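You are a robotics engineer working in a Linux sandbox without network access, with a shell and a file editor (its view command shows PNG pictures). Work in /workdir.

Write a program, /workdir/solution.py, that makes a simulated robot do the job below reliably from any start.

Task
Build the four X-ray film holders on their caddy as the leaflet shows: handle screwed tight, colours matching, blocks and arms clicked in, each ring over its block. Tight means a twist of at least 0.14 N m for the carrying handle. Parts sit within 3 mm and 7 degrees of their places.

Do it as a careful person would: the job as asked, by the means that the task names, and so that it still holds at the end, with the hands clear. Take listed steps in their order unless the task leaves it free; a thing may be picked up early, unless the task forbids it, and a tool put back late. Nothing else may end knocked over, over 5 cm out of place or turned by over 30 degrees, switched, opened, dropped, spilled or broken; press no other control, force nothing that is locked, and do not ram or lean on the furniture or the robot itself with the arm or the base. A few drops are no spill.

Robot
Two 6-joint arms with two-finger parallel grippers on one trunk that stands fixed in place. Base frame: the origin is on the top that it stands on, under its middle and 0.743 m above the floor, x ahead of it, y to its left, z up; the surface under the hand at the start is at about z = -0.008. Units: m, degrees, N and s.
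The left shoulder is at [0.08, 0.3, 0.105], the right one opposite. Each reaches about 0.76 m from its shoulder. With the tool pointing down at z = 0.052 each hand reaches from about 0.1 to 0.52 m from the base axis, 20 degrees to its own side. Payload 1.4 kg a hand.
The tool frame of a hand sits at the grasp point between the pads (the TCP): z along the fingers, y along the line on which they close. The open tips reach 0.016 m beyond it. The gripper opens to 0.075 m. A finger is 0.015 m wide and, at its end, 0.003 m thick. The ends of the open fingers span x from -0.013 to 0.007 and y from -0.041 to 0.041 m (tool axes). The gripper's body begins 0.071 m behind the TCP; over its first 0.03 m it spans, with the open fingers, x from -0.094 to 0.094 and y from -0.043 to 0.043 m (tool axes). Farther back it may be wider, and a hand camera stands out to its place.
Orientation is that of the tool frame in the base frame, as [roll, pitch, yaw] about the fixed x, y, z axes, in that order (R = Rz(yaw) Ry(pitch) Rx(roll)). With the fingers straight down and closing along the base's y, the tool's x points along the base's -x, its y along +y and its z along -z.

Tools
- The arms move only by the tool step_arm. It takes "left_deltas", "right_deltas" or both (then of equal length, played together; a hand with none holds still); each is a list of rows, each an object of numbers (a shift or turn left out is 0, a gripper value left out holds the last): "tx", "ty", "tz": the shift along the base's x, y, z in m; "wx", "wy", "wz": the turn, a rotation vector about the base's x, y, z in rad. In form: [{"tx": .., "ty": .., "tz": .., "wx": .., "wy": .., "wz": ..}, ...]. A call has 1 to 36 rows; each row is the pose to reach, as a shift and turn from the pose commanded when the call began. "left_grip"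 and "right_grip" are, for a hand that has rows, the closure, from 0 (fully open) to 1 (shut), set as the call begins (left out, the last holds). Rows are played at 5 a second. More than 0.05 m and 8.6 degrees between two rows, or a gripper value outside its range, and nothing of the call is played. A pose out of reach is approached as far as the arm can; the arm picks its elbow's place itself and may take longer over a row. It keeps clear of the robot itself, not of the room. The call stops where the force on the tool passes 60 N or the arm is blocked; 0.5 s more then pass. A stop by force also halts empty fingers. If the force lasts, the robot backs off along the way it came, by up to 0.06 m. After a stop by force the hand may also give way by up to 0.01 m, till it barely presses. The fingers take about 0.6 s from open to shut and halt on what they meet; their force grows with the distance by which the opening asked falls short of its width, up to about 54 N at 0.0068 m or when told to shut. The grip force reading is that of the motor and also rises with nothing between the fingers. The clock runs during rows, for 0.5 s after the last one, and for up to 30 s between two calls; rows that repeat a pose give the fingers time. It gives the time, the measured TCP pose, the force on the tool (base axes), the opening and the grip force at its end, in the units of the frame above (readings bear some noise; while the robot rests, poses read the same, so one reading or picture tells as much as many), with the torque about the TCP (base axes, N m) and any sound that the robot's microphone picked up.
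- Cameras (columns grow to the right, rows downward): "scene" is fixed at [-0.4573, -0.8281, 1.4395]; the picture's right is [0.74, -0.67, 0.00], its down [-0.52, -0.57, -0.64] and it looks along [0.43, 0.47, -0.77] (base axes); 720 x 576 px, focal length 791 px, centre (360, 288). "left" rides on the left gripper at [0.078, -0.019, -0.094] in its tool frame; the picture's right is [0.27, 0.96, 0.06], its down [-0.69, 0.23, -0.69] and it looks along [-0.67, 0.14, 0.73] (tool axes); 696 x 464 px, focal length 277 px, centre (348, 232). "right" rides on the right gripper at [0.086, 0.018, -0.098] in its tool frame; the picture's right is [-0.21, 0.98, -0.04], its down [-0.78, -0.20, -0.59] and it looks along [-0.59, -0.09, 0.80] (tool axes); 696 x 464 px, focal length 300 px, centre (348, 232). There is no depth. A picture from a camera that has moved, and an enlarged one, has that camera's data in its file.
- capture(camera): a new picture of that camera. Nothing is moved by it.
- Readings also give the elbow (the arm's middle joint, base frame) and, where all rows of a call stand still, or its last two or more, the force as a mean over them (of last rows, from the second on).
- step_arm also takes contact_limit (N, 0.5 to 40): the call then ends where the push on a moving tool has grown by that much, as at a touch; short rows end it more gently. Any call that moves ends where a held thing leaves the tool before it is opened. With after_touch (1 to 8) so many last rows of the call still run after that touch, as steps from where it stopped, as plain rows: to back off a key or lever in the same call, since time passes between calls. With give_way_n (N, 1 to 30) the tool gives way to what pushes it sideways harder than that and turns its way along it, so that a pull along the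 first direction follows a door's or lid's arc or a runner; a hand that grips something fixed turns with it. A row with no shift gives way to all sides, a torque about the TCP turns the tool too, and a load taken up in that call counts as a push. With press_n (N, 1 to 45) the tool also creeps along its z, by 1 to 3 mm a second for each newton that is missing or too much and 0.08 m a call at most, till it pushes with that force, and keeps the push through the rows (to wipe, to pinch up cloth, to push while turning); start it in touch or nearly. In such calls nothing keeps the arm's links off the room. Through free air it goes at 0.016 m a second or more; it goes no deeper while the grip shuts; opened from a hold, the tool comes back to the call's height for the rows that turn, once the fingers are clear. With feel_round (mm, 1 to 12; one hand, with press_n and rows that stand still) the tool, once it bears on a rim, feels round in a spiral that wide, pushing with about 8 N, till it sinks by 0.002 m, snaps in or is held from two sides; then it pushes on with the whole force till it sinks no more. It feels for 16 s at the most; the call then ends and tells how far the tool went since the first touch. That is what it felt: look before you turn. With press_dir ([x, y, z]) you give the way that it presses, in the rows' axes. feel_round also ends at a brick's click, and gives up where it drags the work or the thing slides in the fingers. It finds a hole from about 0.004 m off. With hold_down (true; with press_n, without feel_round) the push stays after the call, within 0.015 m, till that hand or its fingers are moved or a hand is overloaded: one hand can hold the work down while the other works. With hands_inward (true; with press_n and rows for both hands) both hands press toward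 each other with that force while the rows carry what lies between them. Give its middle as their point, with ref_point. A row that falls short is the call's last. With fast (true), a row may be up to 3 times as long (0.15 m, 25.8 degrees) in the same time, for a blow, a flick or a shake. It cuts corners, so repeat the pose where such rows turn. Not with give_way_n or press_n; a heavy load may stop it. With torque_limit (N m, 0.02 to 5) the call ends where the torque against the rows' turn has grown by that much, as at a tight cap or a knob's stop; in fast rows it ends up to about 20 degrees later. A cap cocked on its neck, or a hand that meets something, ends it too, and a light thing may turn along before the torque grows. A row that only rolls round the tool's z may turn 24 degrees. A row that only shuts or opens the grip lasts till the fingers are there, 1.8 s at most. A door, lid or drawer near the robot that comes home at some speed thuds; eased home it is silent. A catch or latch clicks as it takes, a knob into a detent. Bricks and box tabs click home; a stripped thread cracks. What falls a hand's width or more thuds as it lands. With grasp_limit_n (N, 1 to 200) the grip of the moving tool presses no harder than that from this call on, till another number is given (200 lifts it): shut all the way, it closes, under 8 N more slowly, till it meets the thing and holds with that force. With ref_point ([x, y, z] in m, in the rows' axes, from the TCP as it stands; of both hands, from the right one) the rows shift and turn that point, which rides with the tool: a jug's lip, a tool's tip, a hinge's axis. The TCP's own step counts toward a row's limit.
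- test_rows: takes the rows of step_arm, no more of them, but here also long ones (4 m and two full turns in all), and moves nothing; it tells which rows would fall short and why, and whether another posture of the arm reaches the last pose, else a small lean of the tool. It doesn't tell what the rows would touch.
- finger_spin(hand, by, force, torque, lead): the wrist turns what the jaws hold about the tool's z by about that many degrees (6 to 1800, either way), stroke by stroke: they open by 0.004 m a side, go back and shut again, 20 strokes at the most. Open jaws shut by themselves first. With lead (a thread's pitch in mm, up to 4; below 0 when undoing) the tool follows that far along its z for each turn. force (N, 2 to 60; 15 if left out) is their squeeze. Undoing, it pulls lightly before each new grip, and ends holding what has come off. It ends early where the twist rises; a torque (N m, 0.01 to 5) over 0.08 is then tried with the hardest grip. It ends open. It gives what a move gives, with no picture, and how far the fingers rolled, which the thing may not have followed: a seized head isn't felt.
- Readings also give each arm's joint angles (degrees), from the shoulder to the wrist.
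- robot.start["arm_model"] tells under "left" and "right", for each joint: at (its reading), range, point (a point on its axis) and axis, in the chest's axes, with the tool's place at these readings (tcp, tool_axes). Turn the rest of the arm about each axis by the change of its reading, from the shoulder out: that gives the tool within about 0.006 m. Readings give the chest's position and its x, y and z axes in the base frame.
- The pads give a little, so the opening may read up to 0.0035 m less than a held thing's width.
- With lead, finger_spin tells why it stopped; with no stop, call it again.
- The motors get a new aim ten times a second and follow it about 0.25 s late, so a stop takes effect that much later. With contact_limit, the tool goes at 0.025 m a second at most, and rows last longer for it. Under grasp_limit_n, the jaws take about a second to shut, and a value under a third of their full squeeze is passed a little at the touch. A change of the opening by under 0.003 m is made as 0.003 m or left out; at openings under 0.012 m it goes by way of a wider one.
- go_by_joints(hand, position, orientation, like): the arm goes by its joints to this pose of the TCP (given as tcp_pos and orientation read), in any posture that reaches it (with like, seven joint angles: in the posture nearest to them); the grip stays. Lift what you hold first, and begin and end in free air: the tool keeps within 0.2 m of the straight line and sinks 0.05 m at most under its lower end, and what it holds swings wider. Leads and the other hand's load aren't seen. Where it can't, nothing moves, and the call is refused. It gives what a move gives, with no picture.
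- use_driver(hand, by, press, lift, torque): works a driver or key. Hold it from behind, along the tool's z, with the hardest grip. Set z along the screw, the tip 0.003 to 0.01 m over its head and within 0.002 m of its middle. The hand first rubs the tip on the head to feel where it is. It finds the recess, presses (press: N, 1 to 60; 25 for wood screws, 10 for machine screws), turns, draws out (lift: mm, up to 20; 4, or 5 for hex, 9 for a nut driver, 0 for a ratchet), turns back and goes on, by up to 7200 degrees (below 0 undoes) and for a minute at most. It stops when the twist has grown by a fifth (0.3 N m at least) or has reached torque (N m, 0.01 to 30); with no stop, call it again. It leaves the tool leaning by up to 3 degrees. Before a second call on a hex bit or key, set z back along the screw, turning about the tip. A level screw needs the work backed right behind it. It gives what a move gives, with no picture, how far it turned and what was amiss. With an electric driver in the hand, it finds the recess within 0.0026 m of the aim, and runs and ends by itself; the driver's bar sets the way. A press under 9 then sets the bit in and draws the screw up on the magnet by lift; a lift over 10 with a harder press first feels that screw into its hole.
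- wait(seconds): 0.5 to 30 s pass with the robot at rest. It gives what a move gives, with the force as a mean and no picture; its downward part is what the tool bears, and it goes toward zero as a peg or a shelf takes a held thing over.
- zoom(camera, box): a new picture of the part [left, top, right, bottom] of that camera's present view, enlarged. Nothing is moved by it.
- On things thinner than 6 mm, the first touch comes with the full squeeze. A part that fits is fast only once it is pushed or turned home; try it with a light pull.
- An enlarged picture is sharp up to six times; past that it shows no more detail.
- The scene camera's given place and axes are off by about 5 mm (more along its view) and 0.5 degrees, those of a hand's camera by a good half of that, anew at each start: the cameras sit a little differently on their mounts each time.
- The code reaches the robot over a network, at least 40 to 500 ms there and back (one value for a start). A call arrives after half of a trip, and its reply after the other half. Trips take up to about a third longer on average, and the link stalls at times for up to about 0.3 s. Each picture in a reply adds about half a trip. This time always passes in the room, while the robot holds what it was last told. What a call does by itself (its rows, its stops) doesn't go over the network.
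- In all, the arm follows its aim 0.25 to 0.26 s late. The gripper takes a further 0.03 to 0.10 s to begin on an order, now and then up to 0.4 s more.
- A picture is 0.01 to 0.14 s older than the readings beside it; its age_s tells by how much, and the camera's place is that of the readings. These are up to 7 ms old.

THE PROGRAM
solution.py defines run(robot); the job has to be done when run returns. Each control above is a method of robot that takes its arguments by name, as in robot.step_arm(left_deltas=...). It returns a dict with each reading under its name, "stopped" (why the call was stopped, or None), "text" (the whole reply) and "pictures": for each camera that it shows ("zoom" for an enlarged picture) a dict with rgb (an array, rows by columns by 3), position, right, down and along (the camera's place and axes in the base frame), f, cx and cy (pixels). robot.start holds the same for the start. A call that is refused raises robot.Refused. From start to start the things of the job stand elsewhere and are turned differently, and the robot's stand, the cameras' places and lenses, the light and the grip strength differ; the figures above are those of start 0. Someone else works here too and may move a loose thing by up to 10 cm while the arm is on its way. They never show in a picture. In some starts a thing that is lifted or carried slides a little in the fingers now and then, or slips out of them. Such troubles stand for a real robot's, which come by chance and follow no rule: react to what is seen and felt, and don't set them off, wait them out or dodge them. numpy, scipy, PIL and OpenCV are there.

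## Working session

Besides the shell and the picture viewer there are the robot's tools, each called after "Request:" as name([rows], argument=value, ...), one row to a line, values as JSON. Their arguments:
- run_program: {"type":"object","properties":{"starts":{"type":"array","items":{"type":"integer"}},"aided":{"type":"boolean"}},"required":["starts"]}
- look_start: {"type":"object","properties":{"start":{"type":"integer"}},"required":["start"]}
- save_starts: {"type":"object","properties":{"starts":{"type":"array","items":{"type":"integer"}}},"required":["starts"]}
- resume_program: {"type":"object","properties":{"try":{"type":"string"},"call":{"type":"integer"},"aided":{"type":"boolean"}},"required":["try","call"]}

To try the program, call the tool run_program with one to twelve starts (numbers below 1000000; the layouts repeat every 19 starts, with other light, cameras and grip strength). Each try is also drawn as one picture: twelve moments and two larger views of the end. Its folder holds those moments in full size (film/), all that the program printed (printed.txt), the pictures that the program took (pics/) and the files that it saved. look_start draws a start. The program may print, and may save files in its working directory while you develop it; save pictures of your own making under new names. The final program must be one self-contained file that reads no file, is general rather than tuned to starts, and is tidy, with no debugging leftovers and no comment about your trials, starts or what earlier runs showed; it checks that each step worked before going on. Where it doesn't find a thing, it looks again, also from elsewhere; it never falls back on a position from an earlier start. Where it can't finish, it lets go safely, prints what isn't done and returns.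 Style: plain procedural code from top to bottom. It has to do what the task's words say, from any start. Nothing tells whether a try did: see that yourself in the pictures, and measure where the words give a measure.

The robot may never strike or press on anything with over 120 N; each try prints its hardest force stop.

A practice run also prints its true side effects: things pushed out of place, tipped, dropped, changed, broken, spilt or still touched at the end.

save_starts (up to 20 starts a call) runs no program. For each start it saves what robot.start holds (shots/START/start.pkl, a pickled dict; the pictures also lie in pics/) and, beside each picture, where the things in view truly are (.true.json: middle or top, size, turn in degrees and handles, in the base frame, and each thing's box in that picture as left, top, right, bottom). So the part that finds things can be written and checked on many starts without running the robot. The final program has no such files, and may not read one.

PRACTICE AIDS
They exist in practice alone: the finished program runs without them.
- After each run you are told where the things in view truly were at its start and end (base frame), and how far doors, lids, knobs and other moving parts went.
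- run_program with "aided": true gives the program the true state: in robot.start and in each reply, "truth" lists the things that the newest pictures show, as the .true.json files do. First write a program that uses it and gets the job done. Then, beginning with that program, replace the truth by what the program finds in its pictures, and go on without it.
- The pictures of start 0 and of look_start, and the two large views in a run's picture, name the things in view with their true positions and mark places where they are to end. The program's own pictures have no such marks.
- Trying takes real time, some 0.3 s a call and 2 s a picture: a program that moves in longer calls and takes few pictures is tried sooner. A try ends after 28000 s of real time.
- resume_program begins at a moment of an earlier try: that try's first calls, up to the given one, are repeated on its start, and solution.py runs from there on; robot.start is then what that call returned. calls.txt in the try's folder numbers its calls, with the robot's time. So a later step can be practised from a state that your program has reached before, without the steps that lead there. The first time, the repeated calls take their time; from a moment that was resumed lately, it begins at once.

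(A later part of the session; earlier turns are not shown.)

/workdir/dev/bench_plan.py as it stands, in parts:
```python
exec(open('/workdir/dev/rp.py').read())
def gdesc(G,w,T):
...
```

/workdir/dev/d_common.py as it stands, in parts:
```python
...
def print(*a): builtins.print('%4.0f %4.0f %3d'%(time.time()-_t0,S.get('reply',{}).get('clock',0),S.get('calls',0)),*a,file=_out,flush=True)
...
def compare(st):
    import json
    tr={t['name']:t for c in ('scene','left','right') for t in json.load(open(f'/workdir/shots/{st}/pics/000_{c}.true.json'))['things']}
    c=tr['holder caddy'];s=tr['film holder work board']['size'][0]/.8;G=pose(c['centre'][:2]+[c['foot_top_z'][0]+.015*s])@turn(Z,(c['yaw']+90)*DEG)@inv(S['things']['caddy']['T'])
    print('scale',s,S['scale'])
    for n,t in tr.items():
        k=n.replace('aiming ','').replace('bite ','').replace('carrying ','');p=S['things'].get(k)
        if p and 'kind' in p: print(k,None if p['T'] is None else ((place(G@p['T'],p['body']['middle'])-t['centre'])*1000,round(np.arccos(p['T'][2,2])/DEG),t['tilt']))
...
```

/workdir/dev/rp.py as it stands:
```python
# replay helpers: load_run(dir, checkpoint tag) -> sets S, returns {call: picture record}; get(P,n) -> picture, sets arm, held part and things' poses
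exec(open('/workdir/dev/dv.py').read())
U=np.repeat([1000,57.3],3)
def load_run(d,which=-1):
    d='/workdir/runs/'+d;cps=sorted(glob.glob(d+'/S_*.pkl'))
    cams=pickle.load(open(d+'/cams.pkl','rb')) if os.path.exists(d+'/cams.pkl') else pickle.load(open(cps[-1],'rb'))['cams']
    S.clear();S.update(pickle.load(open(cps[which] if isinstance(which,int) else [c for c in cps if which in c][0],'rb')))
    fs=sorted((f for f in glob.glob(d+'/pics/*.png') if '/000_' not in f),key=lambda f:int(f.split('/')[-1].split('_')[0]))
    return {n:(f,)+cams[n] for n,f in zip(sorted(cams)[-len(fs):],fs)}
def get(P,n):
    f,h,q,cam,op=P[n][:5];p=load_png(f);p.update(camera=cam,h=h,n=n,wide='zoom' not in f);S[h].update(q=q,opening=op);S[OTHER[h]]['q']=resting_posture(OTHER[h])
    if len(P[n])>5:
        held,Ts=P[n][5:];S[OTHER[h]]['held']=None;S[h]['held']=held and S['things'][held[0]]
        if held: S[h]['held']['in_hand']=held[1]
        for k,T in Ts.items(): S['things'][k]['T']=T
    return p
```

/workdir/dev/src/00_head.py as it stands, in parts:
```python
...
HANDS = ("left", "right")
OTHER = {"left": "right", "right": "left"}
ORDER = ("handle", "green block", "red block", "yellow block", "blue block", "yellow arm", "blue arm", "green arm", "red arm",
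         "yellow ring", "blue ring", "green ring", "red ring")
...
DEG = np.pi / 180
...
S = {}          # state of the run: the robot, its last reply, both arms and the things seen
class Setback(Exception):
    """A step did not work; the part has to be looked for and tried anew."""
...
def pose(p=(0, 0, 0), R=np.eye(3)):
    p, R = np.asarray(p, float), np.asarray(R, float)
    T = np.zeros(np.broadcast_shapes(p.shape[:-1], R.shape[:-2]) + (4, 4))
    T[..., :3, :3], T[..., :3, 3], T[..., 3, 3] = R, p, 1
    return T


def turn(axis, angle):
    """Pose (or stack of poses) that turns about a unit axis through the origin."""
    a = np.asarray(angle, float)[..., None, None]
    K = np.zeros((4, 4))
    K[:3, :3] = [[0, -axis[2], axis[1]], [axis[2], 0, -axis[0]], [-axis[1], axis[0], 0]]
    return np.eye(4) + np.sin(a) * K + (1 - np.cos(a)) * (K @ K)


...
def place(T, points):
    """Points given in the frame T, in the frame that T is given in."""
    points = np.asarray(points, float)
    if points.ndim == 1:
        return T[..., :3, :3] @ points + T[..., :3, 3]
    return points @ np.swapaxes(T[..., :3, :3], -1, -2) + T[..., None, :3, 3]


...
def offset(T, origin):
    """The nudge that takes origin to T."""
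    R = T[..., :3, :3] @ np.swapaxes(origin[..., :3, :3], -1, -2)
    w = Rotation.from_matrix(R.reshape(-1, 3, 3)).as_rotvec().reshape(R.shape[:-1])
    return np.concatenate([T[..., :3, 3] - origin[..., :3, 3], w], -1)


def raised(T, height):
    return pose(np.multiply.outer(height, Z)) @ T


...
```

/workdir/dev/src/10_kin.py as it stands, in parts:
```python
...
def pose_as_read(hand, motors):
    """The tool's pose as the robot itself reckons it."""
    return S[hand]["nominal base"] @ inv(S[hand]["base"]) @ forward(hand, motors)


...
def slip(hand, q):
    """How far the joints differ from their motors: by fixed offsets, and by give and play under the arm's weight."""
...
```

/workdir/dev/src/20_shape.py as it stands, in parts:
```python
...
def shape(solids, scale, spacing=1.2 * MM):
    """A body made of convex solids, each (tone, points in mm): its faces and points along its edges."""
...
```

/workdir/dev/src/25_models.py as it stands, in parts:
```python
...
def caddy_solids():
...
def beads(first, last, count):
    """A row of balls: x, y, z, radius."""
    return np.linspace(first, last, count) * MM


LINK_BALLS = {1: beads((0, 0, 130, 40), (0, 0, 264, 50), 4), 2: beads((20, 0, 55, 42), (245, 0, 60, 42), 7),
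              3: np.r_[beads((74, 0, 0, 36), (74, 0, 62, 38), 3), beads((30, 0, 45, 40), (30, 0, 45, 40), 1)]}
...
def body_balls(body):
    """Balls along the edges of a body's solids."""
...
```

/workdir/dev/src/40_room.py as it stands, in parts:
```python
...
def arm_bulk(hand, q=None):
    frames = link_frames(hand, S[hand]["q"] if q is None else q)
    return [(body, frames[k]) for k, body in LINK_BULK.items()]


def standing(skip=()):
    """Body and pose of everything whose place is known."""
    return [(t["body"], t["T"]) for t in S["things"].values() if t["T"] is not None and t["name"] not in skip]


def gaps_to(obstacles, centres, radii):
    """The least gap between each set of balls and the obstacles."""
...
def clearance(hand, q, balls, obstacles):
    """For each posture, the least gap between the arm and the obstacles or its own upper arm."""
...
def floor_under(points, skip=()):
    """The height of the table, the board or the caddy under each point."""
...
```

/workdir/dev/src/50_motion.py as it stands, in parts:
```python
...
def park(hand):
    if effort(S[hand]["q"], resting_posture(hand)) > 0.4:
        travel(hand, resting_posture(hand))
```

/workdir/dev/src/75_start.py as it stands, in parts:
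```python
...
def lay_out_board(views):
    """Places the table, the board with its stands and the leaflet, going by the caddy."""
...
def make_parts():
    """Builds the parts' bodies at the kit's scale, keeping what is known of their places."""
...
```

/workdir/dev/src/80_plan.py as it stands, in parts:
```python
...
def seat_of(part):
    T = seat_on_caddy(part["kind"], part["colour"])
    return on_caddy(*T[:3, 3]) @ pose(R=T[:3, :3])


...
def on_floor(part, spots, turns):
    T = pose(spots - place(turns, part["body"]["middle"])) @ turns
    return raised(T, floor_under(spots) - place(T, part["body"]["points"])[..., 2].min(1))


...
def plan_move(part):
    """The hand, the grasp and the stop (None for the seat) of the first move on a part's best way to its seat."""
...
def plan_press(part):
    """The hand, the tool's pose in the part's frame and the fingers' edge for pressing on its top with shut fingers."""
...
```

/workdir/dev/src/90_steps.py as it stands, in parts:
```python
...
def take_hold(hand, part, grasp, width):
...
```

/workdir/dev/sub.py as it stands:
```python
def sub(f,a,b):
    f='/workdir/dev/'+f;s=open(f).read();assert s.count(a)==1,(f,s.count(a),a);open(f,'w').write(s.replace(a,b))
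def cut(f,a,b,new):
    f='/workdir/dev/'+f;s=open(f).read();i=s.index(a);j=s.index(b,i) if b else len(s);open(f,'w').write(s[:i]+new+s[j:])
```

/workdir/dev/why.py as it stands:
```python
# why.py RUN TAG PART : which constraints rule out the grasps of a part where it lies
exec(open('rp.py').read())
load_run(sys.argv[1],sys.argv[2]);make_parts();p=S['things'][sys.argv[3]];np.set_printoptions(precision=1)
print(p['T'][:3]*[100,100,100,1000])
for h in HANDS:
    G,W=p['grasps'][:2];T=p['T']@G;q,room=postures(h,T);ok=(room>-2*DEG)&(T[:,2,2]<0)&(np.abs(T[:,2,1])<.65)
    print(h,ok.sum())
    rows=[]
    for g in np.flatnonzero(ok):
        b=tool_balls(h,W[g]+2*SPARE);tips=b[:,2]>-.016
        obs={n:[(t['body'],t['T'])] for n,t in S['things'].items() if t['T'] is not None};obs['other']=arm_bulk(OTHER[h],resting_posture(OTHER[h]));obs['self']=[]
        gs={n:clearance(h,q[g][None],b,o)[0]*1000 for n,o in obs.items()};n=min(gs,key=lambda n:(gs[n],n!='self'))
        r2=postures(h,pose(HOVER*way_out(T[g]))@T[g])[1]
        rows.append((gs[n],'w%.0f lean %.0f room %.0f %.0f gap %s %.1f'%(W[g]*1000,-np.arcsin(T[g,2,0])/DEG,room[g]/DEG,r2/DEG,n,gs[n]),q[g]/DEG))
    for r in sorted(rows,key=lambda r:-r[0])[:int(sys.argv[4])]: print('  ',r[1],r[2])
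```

Request:
run_program(starts=[17,1,3,0,2,4], aided=true)

```text
start 17: the program ran to its end; ended at 1488 s after 737 calls; force stops 0; side effects: none; picture: runs/024_start17/film.png
truly, at the start (base frame, m): blue aiming ring middle [0.397, 0.539, 0.006], turned 28.0 degrees; yellow aiming ring middle [0.296, -0.178, 0.01], turned -131.0 degrees; red aiming ring middle [0.228, 0.534, 0.008], turned 115.0 degrees; green aiming ring middle [0.227, -0.234, 0.01], turned 80.0 degrees; carrying handle middle [0.381, 0.288, 0.065], turned 168.0 degrees; blue bite block middle [0.18, 0.307, 0.011], turned -67.0 degrees; blue aiming arm middle [0.471, 0.431, 0.008], turned -16.0 degrees; yellow bite block middle [0.473, -0.136, 0.018], turned -61.0 degrees; yellow aiming arm middle [0.484, -0.229, 0.008], turned 164.0 degrees; red bite block middle [0.246, 0.397, 0.019], turned 32.0 degrees; red aiming arm middle [0.319, 0.44, 0.011], turned 178.0 degrees; green bite block middle [0.171, 0.005, 0.015], turned -72.0 degrees; green aiming arm middle [0.398, -0.205, 0.011], turned -165.0 degrees; holder caddy middle [0.329, 0.164, 0.016], turned -90.0 degrees; film holder work board middle [0.329, 0.138, 0.007], turned -90.0 degrees; leaflet middle [0.59, 0.143, 0.129], turned -91.0 degrees
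truly, at the end (base frame, m): blue aiming ring middle [0.376, 0.223, 0.098], turned 88.0 degrees; yellow aiming ring middle [0.371, 0.102, 0.098], turned -93.0 degrees; red aiming ring middle [0.288, 0.227, 0.098], turned 89.0 degrees; green aiming ring middle [0.284, 0.106, 0.098], turned -91.0 degrees; carrying handle middle [0.33, 0.164, 0.078], turned -39.0 degrees; blue bite block middle [0.376, 0.214, 0.032], turned -92.0 degrees; blue aiming arm middle [0.376, 0.239, 0.085], turned -92.0 degrees; yellow bite block middle [0.372, 0.112, 0.032], turned -92.0 degrees; yellow aiming arm middle [0.371, 0.086, 0.085], turned -93.0 degrees; red bite block middle [0.288, 0.217, 0.032], turned -92.0 degrees; red aiming arm middle [0.289, 0.243, 0.085], turned -91.0 degrees; green bite block middle [0.284, 0.115, 0.032], turned -92.0 degrees; green aiming arm middle [0.284, 0.09, 0.085], turned -91.0 degrees; holder caddy middle [0.33, 0.164, 0.016], turned -92.0 degrees; leaflet middle [0.59, 0.143, 0.129], turned -91.0 degrees; film holder work board middle [0.329, 0.138, 0.007], turned -90.0 degrees

start 1: the program ran to its end; ended at 811 s after 415 calls; force stops 0; side effects: xr block green is still touched; picture: runs/024_start1/film.png
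truly, at the start (base frame, m): blue aiming ring middle [0.518, 0.293, 0.005], turned 174.0 degrees; yellow aiming ring middle [0.371, -0.449, 0.001], turned -174.0 degrees; red aiming ring middle [0.151, -0.4, 0.002], turned -175.0 degrees; green aiming ring middle [0.281, 0.299, 0.005], turned 164.0 degrees; carrying handle middle [0.402, 0.107, 0.06], turned -148.0 degrees; blue bite block middle [0.169, 0.09, 0.002], turned 47.0 degrees; blue aiming arm middle [0.351, 0.205, 0.005], turned -1.0 degrees; yellow bite block middle [0.474, -0.382, 0.006], turned 82.0 degrees; yellow aiming arm middle [0.379, -0.368, 0.005], turned 32.0 degrees; red bite block middle [0.161, 0.182, 0.006], turned 176.0 degrees; red aiming arm middle [0.455, 0.218, 0.005], turned -11.0 degrees; green bite block middle [0.215, -0.211, 0.013], turned -102.0 degrees; green aiming arm middle [0.308, -0.185, 0.005], turned -126.0 degrees; leaflet middle [0.603, -0.112, 0.124], turned -99.0 degrees; film holder work board middle [0.348, -0.042, 0.002], turned -97.0 degrees; holder caddy middle [0.351, -0.016, 0.011], turned -97.0 degrees
truly, at the end (base frame, m): blue aiming ring middle [0.518, 0.293, 0.005], turned 174.0 degrees; yellow aiming ring middle [0.371, -0.449, 0.001], turned -174.0 degrees; red aiming ring middle [0.151, -0.4, 0.002], turned -175.0 degrees; green aiming ring middle [0.281, 0.299, 0.005], turned 164.0 degrees; carrying handle middle [0.35, -0.016, 0.073], turned 39.0 degrees; blue bite block middle [0.169, 0.09, 0.002], turned 47.0 degrees; blue aiming arm middle [0.351, 0.206, 0.005], turned -1.0 degrees; yellow bite block middle [0.474, -0.382, 0.006], turned 82.0 degrees; yellow aiming arm middle [0.379, -0.367, 0.005], turned 32.0 degrees; red bite block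 middle [0.161, 0.182, 0.006], turned 176.0 degrees; red aiming arm middle [0.455, 0.218, 0.005], turned -11.0 degrees; green bite block middle [0.297, -0.057, 0.05], turned -97.0 degrees; green aiming arm middle [0.308, -0.185, 0.005], turned -126.0 degrees; film holder work board middle [0.348, -0.042, 0.002], turned -97.0 degrees; holder caddy middle [0.35, -0.016, 0.011], turned 177.0 degrees; leaflet middle [0.603, -0.112, 0.124], turned -99.0 degrees
CRASH

start 3: the program ran to its end; ended at 1643 s after 798 calls; force stops 0; side effects: none; picture: runs/024_start3/film.png
truly, at the start (base frame, m): blue aiming ring middle [0.351, 0.321, 0.007], turned -96.0 degrees; yellow aiming ring middle [0.399, -0.394, 0.007], turned 78.0 degrees; red aiming ring middle [0.132, 0.17, -0.001], turned 21.0 degrees; green aiming ring middle [0.251, -0.444, 0.004], turned -169.0 degrees; carrying handle middle [0.448, 0.112, 0.064], turned -46.0 degrees; blue bite block middle [0.175, 0.26, 0.004], turned -119.0 degrees; blue aiming arm middle [0.537, 0.318, 0.004], turned 69.0 degrees; yellow bite block middle [0.323, -0.29, 0.016], turned 144.0 degrees; yellow aiming arm middle [0.48, -0.337, 0.006], turned -30.0 degrees; red bite block middle [0.243, -0.275, 0.016], turned 90.0 degrees; red aiming arm middle [0.417, 0.239, 0.007], turned -106.0 degrees; green bite block middle [0.24, 0.07, 0.016], turned -166.0 degrees; green aiming arm middle [0.367, -0.295, 0.006], turned 117.0 degrees; goods tray middle [0.332, -0.394, -0.119], turned -95.0 degrees; film holder work board middle [0.36, -0.045, 0.004], turned -95.0 degrees; holder caddy middle [0.362, -0.018, 0.013], turned -95.0 degrees
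truly, at the end (base frame, m): blue aiming ring middle [0.412, 0.04, 0.098], turned 82.0 degrees; yellow aiming ring middle [0.395, -0.084, 0.098], turned -98.0 degrees; red aiming ring middle [0.322, 0.052, 0.098], turned 82.0 degrees; green aiming ring middle [0.305, -0.072, 0.098], turned -99.0 degrees; carrying handle middle [0.359, -0.016, 0.078], turned 179.0 degrees; blue bite block middle [0.411, 0.031, 0.029], turned -98.0 degrees; blue aiming arm middle [0.414, 0.057, 0.084], turned -98.0 degrees; yellow bite block middle [0.397, -0.075, 0.029], turned -97.0 degrees; yellow aiming arm middle [0.393, -0.101, 0.084], turned -98.0 degrees; red bite block middle [0.321, 0.043, 0.029], turned -98.0 degrees; red aiming arm middle [0.324, 0.069, 0.084], turned -98.0 degrees; green bite block middle [0.307, -0.063, 0.029], turned -98.0 degrees; green aiming arm middle [0.303, -0.089, 0.084], turned -99.0 degrees; goods tray middle [0.332, -0.394, -0.119], turned -95.0 degrees

start 0: the program ran to its end; ended at 761 s after 355 calls; force stops 0; side effects: the hand isn't clear of xr arm yellow; picture: runs/024_start0/film.png
truly, at the start (base frame, m): blue aiming ring middle [0.439, 0.355, 0.007], turned -138.0 degrees; yellow aiming ring middle [0.406, -0.342, 0.007], turned 7.0 degrees; red aiming ring middle [0.178, 0.389, 0.004], turned 93.0 degrees; green aiming ring middle [0.274, -0.374, 0.006], turned -88.0 degrees; carrying handle middle [0.375, 0.196, 0.064], turned 35.0 degrees; blue bite block middle [0.172, 0.293, 0.007], turned 154.0 degrees; blue aiming arm middle [0.472, 0.261, 0.004], turned 175.0 degrees; yellow bite block middle [0.319, -0.224, 0.015], turned -146.0 degrees; yellow aiming arm middle [0.487, -0.374, 0.004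], turned 83.0 degrees; red bite block middle [0.27, 0.284, 0.015], turned 26.0 degrees; red aiming arm middle [0.331, 0.423, 0.003], turned -143.0 degrees; green bite block middle [0.075, -0.144, 0.008], turned 168.0 degrees; green aiming arm middle [0.498, -0.241, 0.004], turned -176.0 degrees; holder caddy middle [0.341, 0.046, 0.013], turned -89.0 degrees; film holder work board middle [0.341, 0.019, 0.003], turned -89.0 degrees; leaflet middle [0.605, 0.036, 0.125], turned -88.0 degrees
truly, at the end (base frame, m): blue aiming ring middle [0.439, 0.355, 0.007], turned -138.0 degrees; yellow aiming ring middle [0.406, -0.342, 0.007], turned 7.0 degrees; red aiming ring middle [0.177, 0.39, 0.004], turned 94.0 degrees; green aiming ring middle [0.274, -0.374, 0.006], turned -88.0 degrees; carrying handle middle [0.341, 0.046, 0.078], turned -165.0 degrees; blue bite block middle [0.385, 0.1, 0.029], turned -89.0 degrees; blue aiming arm middle [0.472, 0.261, 0.004], turned 175.0 degrees; yellow bite block middle [0.387, -0.006, 0.029], turned -89.0 degrees; yellow aiming arm middle [0.387, -0.033, 0.084], turned -90.0 degrees; red bite block middle [0.294, 0.099, 0.029], turned -89.0 degrees; red aiming arm middle [0.331, 0.424, 0.003], turned -143.0 degrees; green bite block middle [0.296, -0.008, 0.029], turned -89.0 degrees; green aiming arm middle [0.498, -0.241, 0.004], turned -176.0 degrees; film holder work board middle [0.341, 0.019, 0.003], turned -89.0 degrees; holder caddy middle [0.341, 0.046, 0.013], turned -89.0 degrees; leaflet middle [0.605, 0.036, 0.125], turned -88.0 degrees
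CRASH

start 2: the program ran to its end; ended at 992 s after 502 calls; force stops 0; side effects: none; picture: runs/024_start2/film.png
truly, at the start (base frame, m): blue aiming ring middle [0.237, -0.21, 0.012], turned -98.0 degrees; yellow aiming ring middle [0.432, -0.303, 0.011], turned 109.0 degrees; red aiming ring middle [0.163, 0.38, 0.004], turned 6.0 degrees; green aiming ring middle [0.337, 0.458, 0.012], turned -91.0 degrees; carrying handle middle [0.4, 0.267, 0.071], turned -7.0 degrees; blue bite block middle [0.29, 0.404, 0.017], turned -40.0 degrees; blue aiming arm middle [0.347, -0.233, 0.013], turned -134.0 degrees; yellow bite block middle [0.425, -0.226, 0.021], turned -116.0 degrees; yellow aiming arm middle [0.322, 0.327, 0.013], turned -165.0 degrees; red bite block middle [0.179, 0.171, 0.017], turned -37.0 degrees; red aiming arm middle [0.513, 0.4, 0.01], turned -16.0 degrees; green bite block middle [0.161, -0.034, 0.013], turned 25.0 degrees; green aiming arm middle [0.519, -0.171, 0.008], turned 149.0 degrees; holder caddy middle [0.356, 0.134, 0.018], turned -91.0 degrees; film holder work board middle [0.356, 0.106, 0.009], turned -91.0 degrees; goods tray middle [0.351, -0.231, -0.113], turned -97.0 degrees
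truly, at the end (base frame, m): blue aiming ring middle [0.237, -0.21, 0.012], turned -98.0 degrees; yellow aiming ring middle [0.432, -0.304, 0.011], turned 109.0 degrees; red aiming ring middle [0.163, 0.38, 0.004], turned 6.0 degrees; green aiming ring middle [0.337, 0.458, 0.012], turned -91.0 degrees; carrying handle middle [0.356, 0.134, 0.085], turned -135.0 degrees; blue bite block middle [0.404, 0.188, 0.035], turned -90.0 degrees; blue aiming arm middle [0.404, 0.215, 0.092], turned -90.0 degrees; yellow bite block middle [0.402, 0.078, 0.035], turned -91.0 degrees; yellow aiming arm middle [0.402, 0.051, 0.092], turned -91.0 degrees; red bite block middle [0.31, 0.189, 0.035], turned -91.0 degrees; green bite block middle [0.309, 0.08, 0.035], turned -91.0 degrees; green aiming arm middle [0.327, -0.139, 0.03], turned 179.0 degrees; goods tray middle [0.351, -0.231, -0.113], turned -97.0 degrees; film holder work board middle [0.356, 0.106, 0.009], turned -91.0 degrees; holder caddy middle [0.356, 0.134, 0.018], turned -91.0 degrees; leaflet middle [0.611, 0.101, 0.13], turned -91.0 degrees
CRASH

start 4: the program ran to its end; ended at 1628 s after 884 calls; force stops 0; side effects: none; picture: runs/024_start4/film.png
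truly, at the start (base frame, m): blue aiming ring middle [0.36, 0.414, 0.008], turned 128.0 degrees; yellow aiming ring middle [0.382, -0.32, 0.008], turned -168.0 degrees; red aiming ring middle [0.159, 0.411, 0.006], turned -95.0 degrees; green aiming ring middle [0.263, -0.248, 0.008], turned -37.0 degrees; carrying handle middle [0.379, 0.218, 0.065], turned -30.0 degrees; blue bite block middle [0.186, 0.332, 0.013], turned 55.0 degrees; blue aiming arm middle [0.446, 0.28, 0.008], turned -171.0 degrees; yellow bite block middle [0.493, -0.227, 0.014], turned 115.0 degrees; yellow aiming arm middle [0.445, -0.163, 0.008], turned -4.0 degrees; red bite block middle [0.249, 0.431, 0.017], turned 147.0 degrees; red aiming arm middle [0.461, 0.366, 0.008], turned 43.0 degrees; green bite block middle [0.165, -0.184, 0.013], turned 126.0 degrees; green aiming arm middle [0.274, -0.138, 0.008], turned -23.0 degrees; holder caddy middle [0.323, 0.084, 0.014], turned -89.0 degrees; film holder work board middle [0.324, 0.058, 0.005], turned -89.0 degrees; leaflet middle [0.593, 0.07, 0.126], turned -90.0 degrees
truly, at the end (base frame, m): blue aiming ring middle [0.367, 0.148, 0.099], turned 92.0 degrees; yellow aiming ring middle [0.37, 0.023, 0.099], turned -90.0 degrees; red aiming ring middle [0.158, 0.411, 0.006], turned -95.0 degrees; green aiming ring middle [0.28, 0.021, 0.099], turned -88.0 degrees; carrying handle middle [0.323, 0.085, 0.078], turned 131.0 degrees; blue bite block middle [0.367, 0.139, 0.03], turned -88.0 degrees; blue aiming arm middle [0.366, 0.165, 0.085], turned -88.0 degrees; yellow bite block middle [0.37, 0.033, 0.03], turned -89.0 degrees; yellow aiming arm middle [0.37, 0.007, 0.085], turned -90.0 degrees; red bite block middle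 [0.277, 0.136, 0.03], turned -89.0 degrees; red aiming arm middle [0.276, 0.163, 0.085], turned -89.0 degrees; green bite block middle [0.279, 0.031, 0.03], turned -88.0 degrees; green aiming arm middle [0.28, 0.004, 0.085], turned -88.0 degrees; film holder work board middle [0.324, 0.058, 0.005], turned -89.0 degrees; holder caddy middle [0.323, 0.085, 0.014], turned -89.0 degrees; leaflet middle [0.593, 0.07, 0.126], turned -90.0 degrees
CRASH
```

```bash
cd /workdir/dev; cat > sb <<'EOF'
#!/bin/sh
# setbacks of runs
for d in /workdir/runs/$1*; do echo "# $(basename $d) $(tail -n1 $d/log.txt | cut -c1-14)"; grep -E 'SETBACK|!!|tight|loose|missing \[.+\]|Error|Not done|^ *[0-9]+ +[0-9]+ +[0-9]+ (the|no|there) ' $d/log.txt | grep -v "{'heard': 'snap'}" | sed -E 's/^ *[0-9]+ +[0-9]+ +//; s/SETBACK /S:/; s/the //g' | tr -s ' ' | cut -c1-90 | awk '{c=$1;$1="";if($0==p){printf ",%s",c}else{printf "\n%s @%s",$0,c};p=$0}END{print ""}' | tail -n +2; done
EOF
chmod +x sb; ./sb 024
```

```text
# 024_start0 
 no clear way for right arm @76
 tight 1695 0.07500000000000001 [0.09, 0.06, 0.14, 0.29, 0.46] @168
 S:blue arm can't be held where it lies @354,355,355,355,355,355,355,355
 len(same)>7 or same[-1]-same[0]>450: raise RuntimeError('dev stop') @if
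 dev stop @RuntimeError:
# 024_start1 
 missing ['handle'] @114
 !! {'stopped': 'stopped in row 6 (left hand): held thing left tool; commanded pose is @211
 tight 1673 0.065 [0.07, 0.18, 0.16, 0.52, 0.68] @218
 S:caddy is not where it was @235
 S:green block lies otherwise than it did @261
 S:caddy is not where it was @283
 S:green block lies otherwise than it did @309
 S:caddy is not where it was @331
 S:green block lies otherwise than it did @356
 S:caddy is not where it was @380,415
 len(same)>7 or same[-1]-same[0]>450: raise RuntimeError('dev stop') @if
 dev stop @RuntimeError:
# 024_start17 1961 1486 736 
 !! {'stopped': 'stopped in row 1 (left hand): held thing left tool; commanded pose is @164
 !! {'stopped': 'stopped in row 7 (left hand): held thing left tool; commanded pose is @170
 tight 1838 0.08 [0.1, 0.48, 0.04, 0.82, 0.79] @175
 S:no clear way for right arm @233
 S:no clear way for left arm @617,639,639,639
# 024_start2 
 missing ['blue ring'] @108
 tight 1613 0.06 [0.03, 0.1, -0.01, 0.24, 0.8] @189
 S:blue block lies otherwise than it did @284
 S:no clear way for left arm @500
 no clear way for left arm @501
 S:no clear way for left arm @502,502,502,502,502,502,502
 len(same)>7 or same[-1]-same[0]>450: raise RuntimeError('dev stop') @if
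 dev stop @RuntimeError:
# 024_start3 2092 1638 797 
 !! {'stopped': 'stopped in row 6 (left hand): held thing left tool; commanded pose is @178,185
 tight 1410 0.095 [0.22, 0.41, 0.16, 0.42, 0.36] @191
 S:no clear way for left arm @204,528
# 024_start4 
 tight 1343 0.075 [0.07, 0.05, 0.08, 0.84, 0.78] @142
 S:green ring is not where it was @622
 S:green ring was not found @657,694,731,769,807,846,884
 len(same)>7 or same[-1]-same[0]>450: raise RuntimeError('dev stop') @if
 dev stop @RuntimeError:
```

```bash
cd /workdir/dev; ./lg 024_start2 470 502 | cut -c1-80 | grep -v -E 'line|down' | head -24; ./lg 024_start17 228 236 | cut -c1-80;  ./lg 024_start17 612 617 | cut -c1-80; ./lg 024_start17 636 641 | cut -c1-80; ./lg 024_start3 200 205 | cut -c1-80;  ./lg 024_start3 522 529 | cut -c1-80; ./lg 024_start4 620 622; ./show 3 0.6 024_start4 622 616 612; ls ../runs/024_start4/ov | tail -n 30 | head -3
```

```text
474 shut [ 0.54 0.87 1.46 0.49 -0.49 -0.36] open 9.9 10.9
478 hand [ 0.85 0.01 -0.36 -0.37 0.22 -0.48] 0.96 0.96 2
478 stand [-0.19 0.87 -0.07 0. -0. -0.04] 0.99
483 hand [-0.44 -0.29 0.44 0.31 -0.16 0.12] 0.93 0.93 2
483 stand [-0. 1.05 -0.29 -0. -0.01 -0.07] 1.00
483 miss [-0.84 -0.5 15.82] [-0.41 0.38 0.45]
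486 hand [-0.03 -0.02 0.02 0.01 -0.01 0.02] 0.91 0.91 2
486 stand [ 0.45 1.48 0.01 -0. 0. -0.06] 1.00
486 miss [-0.66 -0.61 16.2 ] [0.01 0.08 0.04]
487 in [-0.41 0.27 0.3 0.59 -0.26 0.07] [-1.8, -0.9, 1.3]
490 plan left w11 lean +30>+30 SEAT [0.4 0.4|0.1 0.3]
494 fit ['green arm'] 0.91 0.00 [ 403.41 -142.8 20.63] up [-0.11 -0. 0.99]
494 seen [-0.62 0.26 2.36 0.08 -0.36 0.27] open 20.0 19.9
499 shut [-0.02 -0.53 0.06 -0.3 0. 0.09] open 9.9 10.9
500 SETBACK no clear way for the left arm
501 no clear way for the left arm
502 SETBACK no clear way for the left arm
502 SETBACK no clear way for the left arm
502 SETBACK no clear way for the left arm
502 SETBACK no clear way for the left arm
502 SETBACK no clear way for the left arm
502 SETBACK no clear way for the left arm
502 SETBACK no clear way for the left arm
502 Traceback (most recent call last):
228 line [ -2.02 0.34 -11.8 ] [-0.55 -2.4 2.14 -0.9 -0.01 0.67] [ 1.09 0. -4.09 
229 line [-0.33 1.15 -3.59] [-0.7 -2.47 2.75 -1.29 0.08 0.82] [ 1.09 0. -4.09 4.
230 down [ 0.27 -1.59 -1.45 -0.17 0.67 -0.12]
231 shut [ 0.25 -1.29 -1.76 0.03 0.68 -0.27] open 11.4 12.1
233 SETBACK no clear way for the right arm
236 hand [ 0.73 -0.47 -0.62 -0.19 -0.33 -0.89] 1.00 1.00 2
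push 22 [-3.62 -1.16 -3.31 -0.39 0.93 -0.05] [1.2, -0.1, 19.9]
push 30 [-5.54 -1.2 -6.47 -0.34 1.74 -0.11] [0.1, 0.4, 26.4]
!! {'heard': 'snap'}
push 37 [-5.54 -0.19 -7.86 -0.48 2.02 0.06] [-1.4, 0.9, 33.2]
yellow ring
plan left w14 lean +37>+38 SEAT [1.1 0.4|0.1 0.3]
SETBACK no clear way for the left arm
plan right w14 lean +38>+37 SEAT [0.8 0.9|0.1 0.3]
fit ['yellow ring'] 0.99 0.00 [362.81 68.47 94.88] up [0.05 0.02 1. ]
seat [-0.08 -0.14 0.88 -2.96 -1.08 -0.69]
blue ring
plan left w14 lean +14>+8 SEAT [1.7 1.5|0.3 0.9]
SETBACK no clear way for the left arm
plan left w14 lean +14>+8 SEAT [2.9 1.5|0.5 0.9]
SETBACK no clear way for the left arm
plan left w14 lean +3>+7 tbl(13,9,t0) [1.0 3.8|0.7 0.9]
SETBACK no clear way for the left arm
plan left w14 lean +40>+45 tbl(26,-9,t0) [1.2 4.1|1.2 0.9]
fit ['blue ring'] 0.91 0.00 [418.46 557.1 -2.03] up [-0.07 -0.12 0.99]
seen [-0.52 2.04 -0.33 -0.04 -0.02 0.3 ] open 22.0 21.9
200 shut [-0.05 -0.06 -0.64 -0.05 -0.25 -0.13] open 18.5 19.3
204 SETBACK no clear way for the left arm
in [ 0.76 0.08 0.51 0.29 -0.08 -0.08] [0.4, 0.3, 1.9]
plan left w11 lean +15>+15 SEAT [0.3 0.3|0.1 0.2]
SETBACK no clear way for the left arm
plan left w11 lean +36>+30 SEAT [0.6 0.7|0.3 0.2]
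fit ['green ring'] 0.33 0.00 [275.68 -15.87 94.36] up [0.04 0.01 1. ]
fit ['green ring'] 0.33 0.20 [275.69 -16.02 94.25] up [0.04 0.01 1. ]
SETBACK the green ring is not where it was
0504.jpg
0510.jpg
0518.jpgTraceback (most recent call last):
  File "/workdir/dev/pic", line 10, in <module>
    print(o if os.path.exists(o) and not c.endswith('r') else m[n])
                                                              ~^^^
KeyError: 616
```

```bash
cd /workdir/dev; ls ../runs/024_start4/ov | tr '\n' ' ' | sed 's/.jpg//g' | tail -c 120; echo; grep -E 'capture' ../runs/024_start4/calls.txt | awk '$1>622 && $1<660{printf "%s ",$1}'; echo; ./lg 024_start17 222 229 | cut -c1-90; ./rec 024_start17 222 232; grep -c sync ../runs/024_start17/log.txt; grep sync ../runs/024_start17/log.txt | head -8
```

```text
0544 0557 0566 0570 0577 0580 0590 0594 0601 0603 0611 0614 0622 0667 0702 0735 0769 0773 0785 0813 0836 0844 0856 0880 
624 626 628 630 633 635 637 639 642 644 646 648 651 653 655 657 
223 yellow block
223 plan right w13 lean +5>+22 SEAT [0.1 1.6|0.1 0.0]
226 fit ['yellow block'] 0.97 0.00 [ 462.8 -135.09 5.34] up [-0.18 -0.28 0.94]
226 seen [ 2.28 0.19 1.36 0.71 -0.3 1.01] open 20.9 21.1
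227 line [4.11 3.3 0.54] [-0.62 -1.68 3.75 -2.01 0.25 0.96] [ 1.09 0. -4.09 4.09 -1.7 -1.7
228 line [ -2.02 0.34 -11.8 ] [-0.55 -2.4 2.14 -0.9 -0.01 0.67] [ 1.09 0. -4.09 4.09 -1.7 
229 line [-0.33 1.15 -3.59] [-0.7 -2.47 2.75 -1.29 0.08 0.82] [ 1.09 0. -4.09 4.09 -1.7 -1
222 [ 0.5 0.5 0.9 -0.03 0.03 -0.05] 0.0216 0.0
223 [-0.7 0.5 -2.5 0.02 -0.04 0. ] 0.0216 0.1
224 [-2.5 -1. -5. 0.05 -0.09 0.07] 0.0216 0.1
225 [-1.5 -0.6 -0.9 -0.02 -0.02 -0.06] 0.0209 0.1
227 [ 1.4 0.8 1.3 -0.05 0. -0.01] 0.0209 0.0
228 [ 1.3 1.1 0.5 -0.04 -0.02 0.07] 0.0209 0.0
229 [ 5.9 2.8 1.3 -0.05 0. 0.02] 0.0209 0.1
230 [ 1.3 0.6 -0.8 -0.03 0.01 0.01] 0.0209 0.1
231 [ 6.2 1.9 1.2 -0.04 0.08 0.03] 0.0114 59.0
232 [-3.2 -0.9 -2. -0.02 -0.04 0.05] 0.0114 58.9
4
   5    6   4    sync left
   7    9   6    sync right
 445  328 165    sync left
 464  339 171    sync left
```

```bash
cd /workdir/dev; cat > lag.py <<'EOF'
exec(open('rp.py').read())
for d in sorted(glob.glob('/workdir/runs/%s*'%sys.argv[1])):
    S.update(pickle.load(open(glob.glob(d+'/S_*stock.pkl')[0],'rb')))
    R=pickle.load(open(d+'/rec.pkl','rb'))
    for h in HANDS:
        E=np.array([np.r_[r[0],offset(pose_as_read(h,r[2]),pose_as_read(h,r[3]))*U] for r in R if r[1]==h and np.isfinite(r[2]).all()])
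        print(d[-10:],h,' | '.join('%d:'%c[0,0]+' '.join('%.0f'%v for v in np.median(c[:,1:4],0)) for c in np.array_split(E,6)))
EOF
python3 lag.py 024; ./show 3 0.6 024_start4 614 622 626
```

```text
024_start0 left 1:0 -0 0 | 98:-1 1 -3 | 127:-1 1 -4 | 156:-0 1 -3 | 205:-0 0 -1 | 263:-0 0 -2
024_start0 right 2:-0 -0 0 | 177:-0 -0 -2 | 239:-0 -0 -4 | 298:-1 0 -2 | 316:-0 -0 -1 | 335:-0 0 -0
024_start1 left 1:-0 -0 -0 | 125:-1 -0 -4 | 155:-1 3 -5 | 180:-1 3 -3 | 205:-0 0 -2 | 265:-1 1 2
024_start1 right 2:-0 -0 1 | 118:1 -1 6 | 253:1 -2 6 | 295:0 -2 6 | 340:1 -0 8 | 382:1 -2 4
24_start17 left 1:-0 -0 -2 | 142:-0 0 -2 | 216:0 1 -2 | 331:-0 0 -4 | 452:-0 0 -2 | 607:-0 0 -2
24_start17 right 2:-2 -2 2 | 241:-3 -4 0 | 358:-3 -4 0 | 483:-3 -4 1 | 524:-2 -4 1 | 629:-2 -4 2
024_start2 left 1:-0 -0 -0 | 135:-1 1 -3 | 177:-0 0 -3 | 225:-0 -0 -0 | 306:0 -1 -1 | 410:1 -1 -2
024_start2 right 2:-0 0 -0 | 95:-1 0 -5 | 261:1 -0 0 | 365:-0 -1 -2 | 397:0 0 0 | 467:0 -0 -1
024_start3 left 1:0 -0 -3 | 147:-0 -0 -4 | 308:-1 0 -5 | 422:-1 0 -4 | 554:-2 -0 -5 | 662:-1 0 -0
024_start3 right 2:-1 -1 -1 | 238:-1 -2 -2 | 277:-1 -3 -3 | 336:-1 -2 -1 | 474:-1 -2 -2 | 703:-1 -2 0
024_start4 left 1:-0 -0 -1 | 123:-1 -0 -3 | 236:-0 -0 -0 | 337:-1 -0 -3 | 478:-1 -0 -0 | 668:-1 0 1
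024_start4 right 2:-0 -0 -3 | 209:-1 -0 -1 | 430:0 -1 -5 | 498:-0 -1 -1 | 556:-0 -1 0 | 726:0 -1 2
```

View /tmp/m.png

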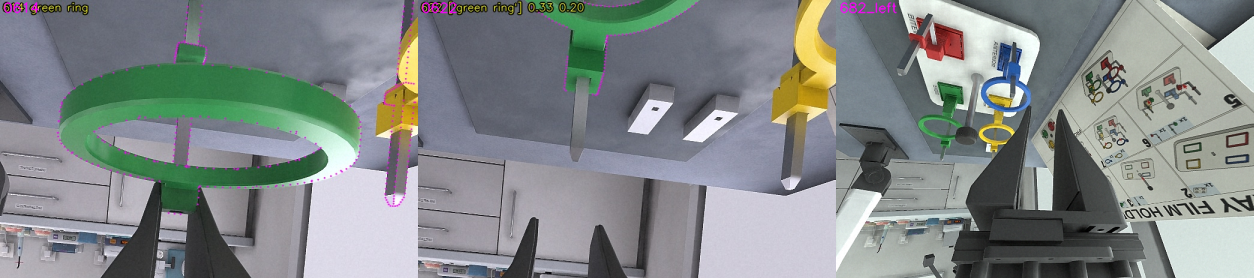

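```bash
cd /workdir/dev; cat > noway.py <<'EOF'
exec(open('rp.py').read())
def who(h,q,b):
    obs={n:[(t['body'],t['T'])] for n,t in S['things'].items() if t['T'] is not None};obs['other']=arm_bulk(OTHER[h]);obs['self']=[]
    gs={n:clearance(h,q[None],b,o)[0]*1000 for n,o in obs.items()};return ' '.join('%s %.0f'%(n,gs[n]) for n in sorted(gs,key=lambda n:(gs[n],n!='self'))[:2])
def play(h,path,opening=None,**k):
    print('  play',len(path),path[-1]/DEG);S[h]['q']=path[-1];S[h]['command']=S[h]['motors']=path[-1]-slip(h,path[-1]);return True
_r=route
def route(h,goal,b,o):
    t=time.time();r=_r(h,goal,b,o);print('  route',h,S[h]['q']/DEG,who(h,S[h]['q'],b),'->',goal/DEG,who(h,goal,b),None if r is None else len(r),'%.1fs'%(time.time()-t));return r
def look_again(h,p): raise Setback('ok')
np.set_printoptions(precision=0)
if __name__=='__main__' and len(sys.argv)>1:
  for a in sys.argv[1:]:
    run,tag,name=a.split(':');load_run(run,tag);print(a);p=S['things'][name]
    try:
        if p['T'] is None: park('left');park('right')
        else:
            h,G,w,stop=plan_move(p)
            if p['failures']: h,G=p['failures'][0]
            take_hold(h,p,G,w)
    except Setback as e: print('  ',e)
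EOF
python3 noway.py "024_start2:0502:green arm" "024_start17:0617_yellow_ring:yellow ring" "024_start17:0639:blue ring" "024_start3:0528:green arm" 2>&1 | cut -c1-200
```

```text
024_start2:0502:green arm
  route left [-55.  42. -41.  61. -13.  34.] left foot 11 self 30 -> [17. -9. -9. 63.  0.  0.] left foot 29 self 30 None 0.2s
   no clear way for the left arm
024_start17:0617_yellow_ring:yellow ring
  route left [17. -9. -8. 63. -0.  0.] left foot 29 self 30 -> [-58.  61. -58.  75. -36.  68.] left foot 12 yellow ring 25 None 0.5s
  route left [17. -9. -8. 63. -0.  0.] left foot 29 self 30 -> [-58.  61. -58.  75. -36.  68.] left foot 12 yellow ring 25 None 0.4s
   no clear way for the left arm
024_start17:0639:blue ring
  route left [17. -9. -8. 63. -0.  0.] left foot 29 self 30 -> [ 35.  48. -35.  83. -13.  97.] left foot 6 blue ring 19 None 0.3s
  route left [17. -9. -8. 63. -0.  0.] left foot 29 self 30 -> [ 35.  48. -35.  83. -13.  97.] left foot 6 blue ring 19 None 0.3s
   no clear way for the left arm
024_start3:0528:green arm
  route right [-17.  -8.  -8.  63.   0.   1.] right foot 30 self 30 -> [  6.   2.  28.  56. -23.  67.] self 30 left foot 30 1 0.0s
  play 10 [  6.   2.  28.  56. -23.  67.]
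   ok
```

```bash
cd /workdir/dev; python3 - <<'EOF'
exec(open('sub.py').read())
sub('src/25_models.py','beads((0, 0, 130, 40), (0, 0, 264, 50), 4)','beads((0, 0, 170, 40), (0, 0, 264, 50), 3)')
EOF
python3 why.py 024_start0 0354_blue "blue arm" 8; grep "fit \['blue arm" ../runs/024_start0/log.txt | cut -c1-100
```

```text
[[ 97.2 -22.6   5.9 464.3]
 [ -6.9  -3.4  99.7 222.6]
 [-22.4 -97.3  -4.9   5.6]]
left 124
   w5 lean 25 room 55 50 gap board -0.5 [-9.1 27.7  8.1 30.1 -0.4 -6.5]
   w5 lean 32 room 67 62 gap board -0.7 [-9.5 22.3 18.5 17.6  0.6 -6.8]
   w14 lean -3 room 3 -4 gap stand 1 -1.8 [ -1.2  49.7 -28.1  82.   -2.4 -87.2]
   w5 lean 17 room 43 38 gap board -2.0 [-8.9 33.  -1.1 41.4 -1.3 -6.1]
   w14 lean -10 room 3 -3 gap stand 1 -2.1 [  1.6  50.3 -27.1  81.2  -9.2 -84.4]
   w14 lean -10 room 3 -3 gap blue arm -2.1 [  0.8  50.1 -27.   81.2  -9.4 -85.1]
   w14 lean -3 room 3 -4 gap blue arm -2.1 [ -2.   49.7 -28.1  82.   -2.6 -87.9]
   w5 lean 40 room 57 60 gap blue arm -2.2 [-10.   18.   28.1   4.8   1.8  -7. ]
right 28
   w14 lean 62 room 18 12 gap table -32.9 [ 43.4  68.4 -43.5  10.2  43.6  -9.9]
   w14 lean 62 room 18 12 gap table -36.1 [ 43.6  68.7 -43.5   9.7  43.5  -9.7]
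   w14 lean 62 room 20 15 gap table -38.2 [ 43.4  67.7 -41.    8.4  43.6  -9.9]
   w14 lean 62 room 16 10 gap table -38.7 [ 43.8  69.7 -44.7   9.9  43.2  -9.5]
   w14 lean 68 room 30 29 gap table -49.9 [ 42.8  64.7 -29.  -10.7  45.   -3. ]
   w14 lean 68 room 30 29 gap table -53.0 [ 43.   65.2 -29.3 -11.   44.8  -2.9]
   w14 lean 68 room 30 28 gap table -55.1 [ 43.2  66.  -30.4 -10.8  44.5  -2.7]
   w14 lean 68 room 30 29 gap table -55.5 [ 42.8  64.7 -27.6 -12.   45.   -3. ]
  97   98  53   fit ['blue arm'] 0.84 0.41 [464.32 222.62   5.58] up [-0.22 -0.97 -0.05]
```

```bash
cd /workdir/dev; cat > bench_syn.py <<'EOF'
# synthetic planner bench: bench_syn.py seed0 seed1
exec(open('/workdir/dev/rp.py').read())
def world(seed):
    rng=np.random.default_rng(seed);st=[n for n in range(19) if n!=5][seed%18]
    load_run('024_start0','stock')
    tr={t['name']:t for c in ('scene','left','right') for t in json.load(open(f'/workdir/shots/{st}/pics/000_{c}.true.json'))['things']}
    c=tr['holder caddy'];s=S['scale']=tr['film holder work board']['size'][0]/.8
    S['things']['caddy'].update(T=pose(c['centre'][:2]+[c['foot_top_z'][0]+.015*s])@turn(Z,(c['yaw']+90)*DEG),body=shape(caddy_solids(),s))
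    global fit
    f=fit;fit=lambda v,b,T,r,d,g:(g@pose(rng.uniform(-.02,.02)*Y),1,0);lay_out_board([]);fit=f
    for n in ORDER: S['things'][n]['T']=None
    make_parts()
    for n,t in tr.items():
        p=S['things'].get(n.replace('aiming ','').replace('bite ','').replace('carrying ',''))
        if not p or 'kind' not in p: continue
        b=body_balls(p['body']);L=p['lying']
        L=[R for R in L if abs(R[2,1])>.9] if p['kind']=='arm' else [R for R in L if R[2,2]<.9] if p['name']=='blue block' else [pose()] if p['kind']=='handle' or rng.random()<.8 else L
        for k in range(500):
            T=on_floor(p,np.array([t['centre'][:2]+[0]])+rng.normal(size=3)*[1,1,0]*(.005+k*1e-4),(turn(Z,rng.uniform(0,7))@L[rng.integers(len(L))])[None])[0]
            T=raised(T,max(0,(floor_under(place(T,p['body']['points']))-place(T,p['body']['points'])[:,2]).max()))
            if gaps_to(standing(['table','board']),place(T,b[:,:3])[None],b[:,3])[0]>.004: break
        p['T']=T
    return st
if __name__=='__main__' and sys.argv[1].isdigit():
  for seed in range(int(sys.argv[1]),int(sys.argv[2])):
    st=world(seed);out=[];t0=time.time()
    for n in ORDER:
        p=S['things'][n];k=0;worst=0
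        while p['T'] is not None and k<6:
            try: h,G,w,stop=plan_move(p)
            except Setback as e: out.append('[%s (%d,%d)]'%(str(e)[:44],*p['T'][:2,3]*100));break
            k+=1
            if stop is None: break
            p['T']=stop['rest']
        p['T']=seat_of(p);out.append(str(k))
        if p['kind'] in('arm','block'):
            try: plan_press(p)
            except Setback: out.append('[press]')
    print(seed,st,'%.0fs'%(time.time()-t0),' '.join(out),flush=True)
EOF
export OMP_NUM_THREADS=1 OPENBLAS_NUM_THREADS=1; (timeout 560 python3 bench_syn.py 0 9 > /tmp/b0.txt 2>&1 & timeout 560 python3 bench_syn.py 9 18 > /tmp/b1.txt 2>&1; wait); cat /tmp/b0.txt /tmp/b1.txt
```

```text
0 0 9s 1 1 1 1 2 2 1 2 1 1 2 1 2
1 1 13s 2 1 1 1 2 2 2 1 2 1 2 1 2
2 2 12s 2 1 1 1 2 1 2 3 2 1 1 1 2
3 3 21s 1 1 1 1 4 2 2 1 2 1 1 1 1
4 4 26s 1 3 1 1 4 2 2 1 2 2 1 1 2
5 6 26s 1 1 1 1 4 2 1 3 1 1 1 2 1
6 7 24s 1 1 0 1 3 2 3 2 2 1 1 1 [the red ring can't be held where it lies (44,-35)] 0
7 8 31s 2 1 2 3 3 2 2 3 3 2 2 1 1
8 9 10s 2 1 1 1 2 2 2 1 2 2 1 1 1
9 10 21s 2 1 1 1 2 2 2 3 3 1 1 1 2
10 11 23s 2 3 1 1 3 2 2 2 1 1 2 2 1
11 12 11s 1 1 1 2 3 1 2 1 1 [the yellow ring can't be held where it lies (46,-37)] 0 1 1 1
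12 13 23s 1 2 1 2 3 2 3 2 3 1 1 1 1
13 14 31s 1 2 3 1 3 2 2 1 3 2 1 1 2
14 15 27s 1 4 1 2 2 2 3 2 2 1 2 1 1
15 16 21s 2 0 1 1 3 2 1 2 2 1 1 2 [the red ring can't be held where it lies (23,30)] 0
16 17 18s 2 1 1 1 [the blue block can't be held where it lies (19,29)] 0 1 2 2 3 1 2 1 3
17 18 24s 2 0 1 1 3 2 2 3 2 1 2 1 1
```

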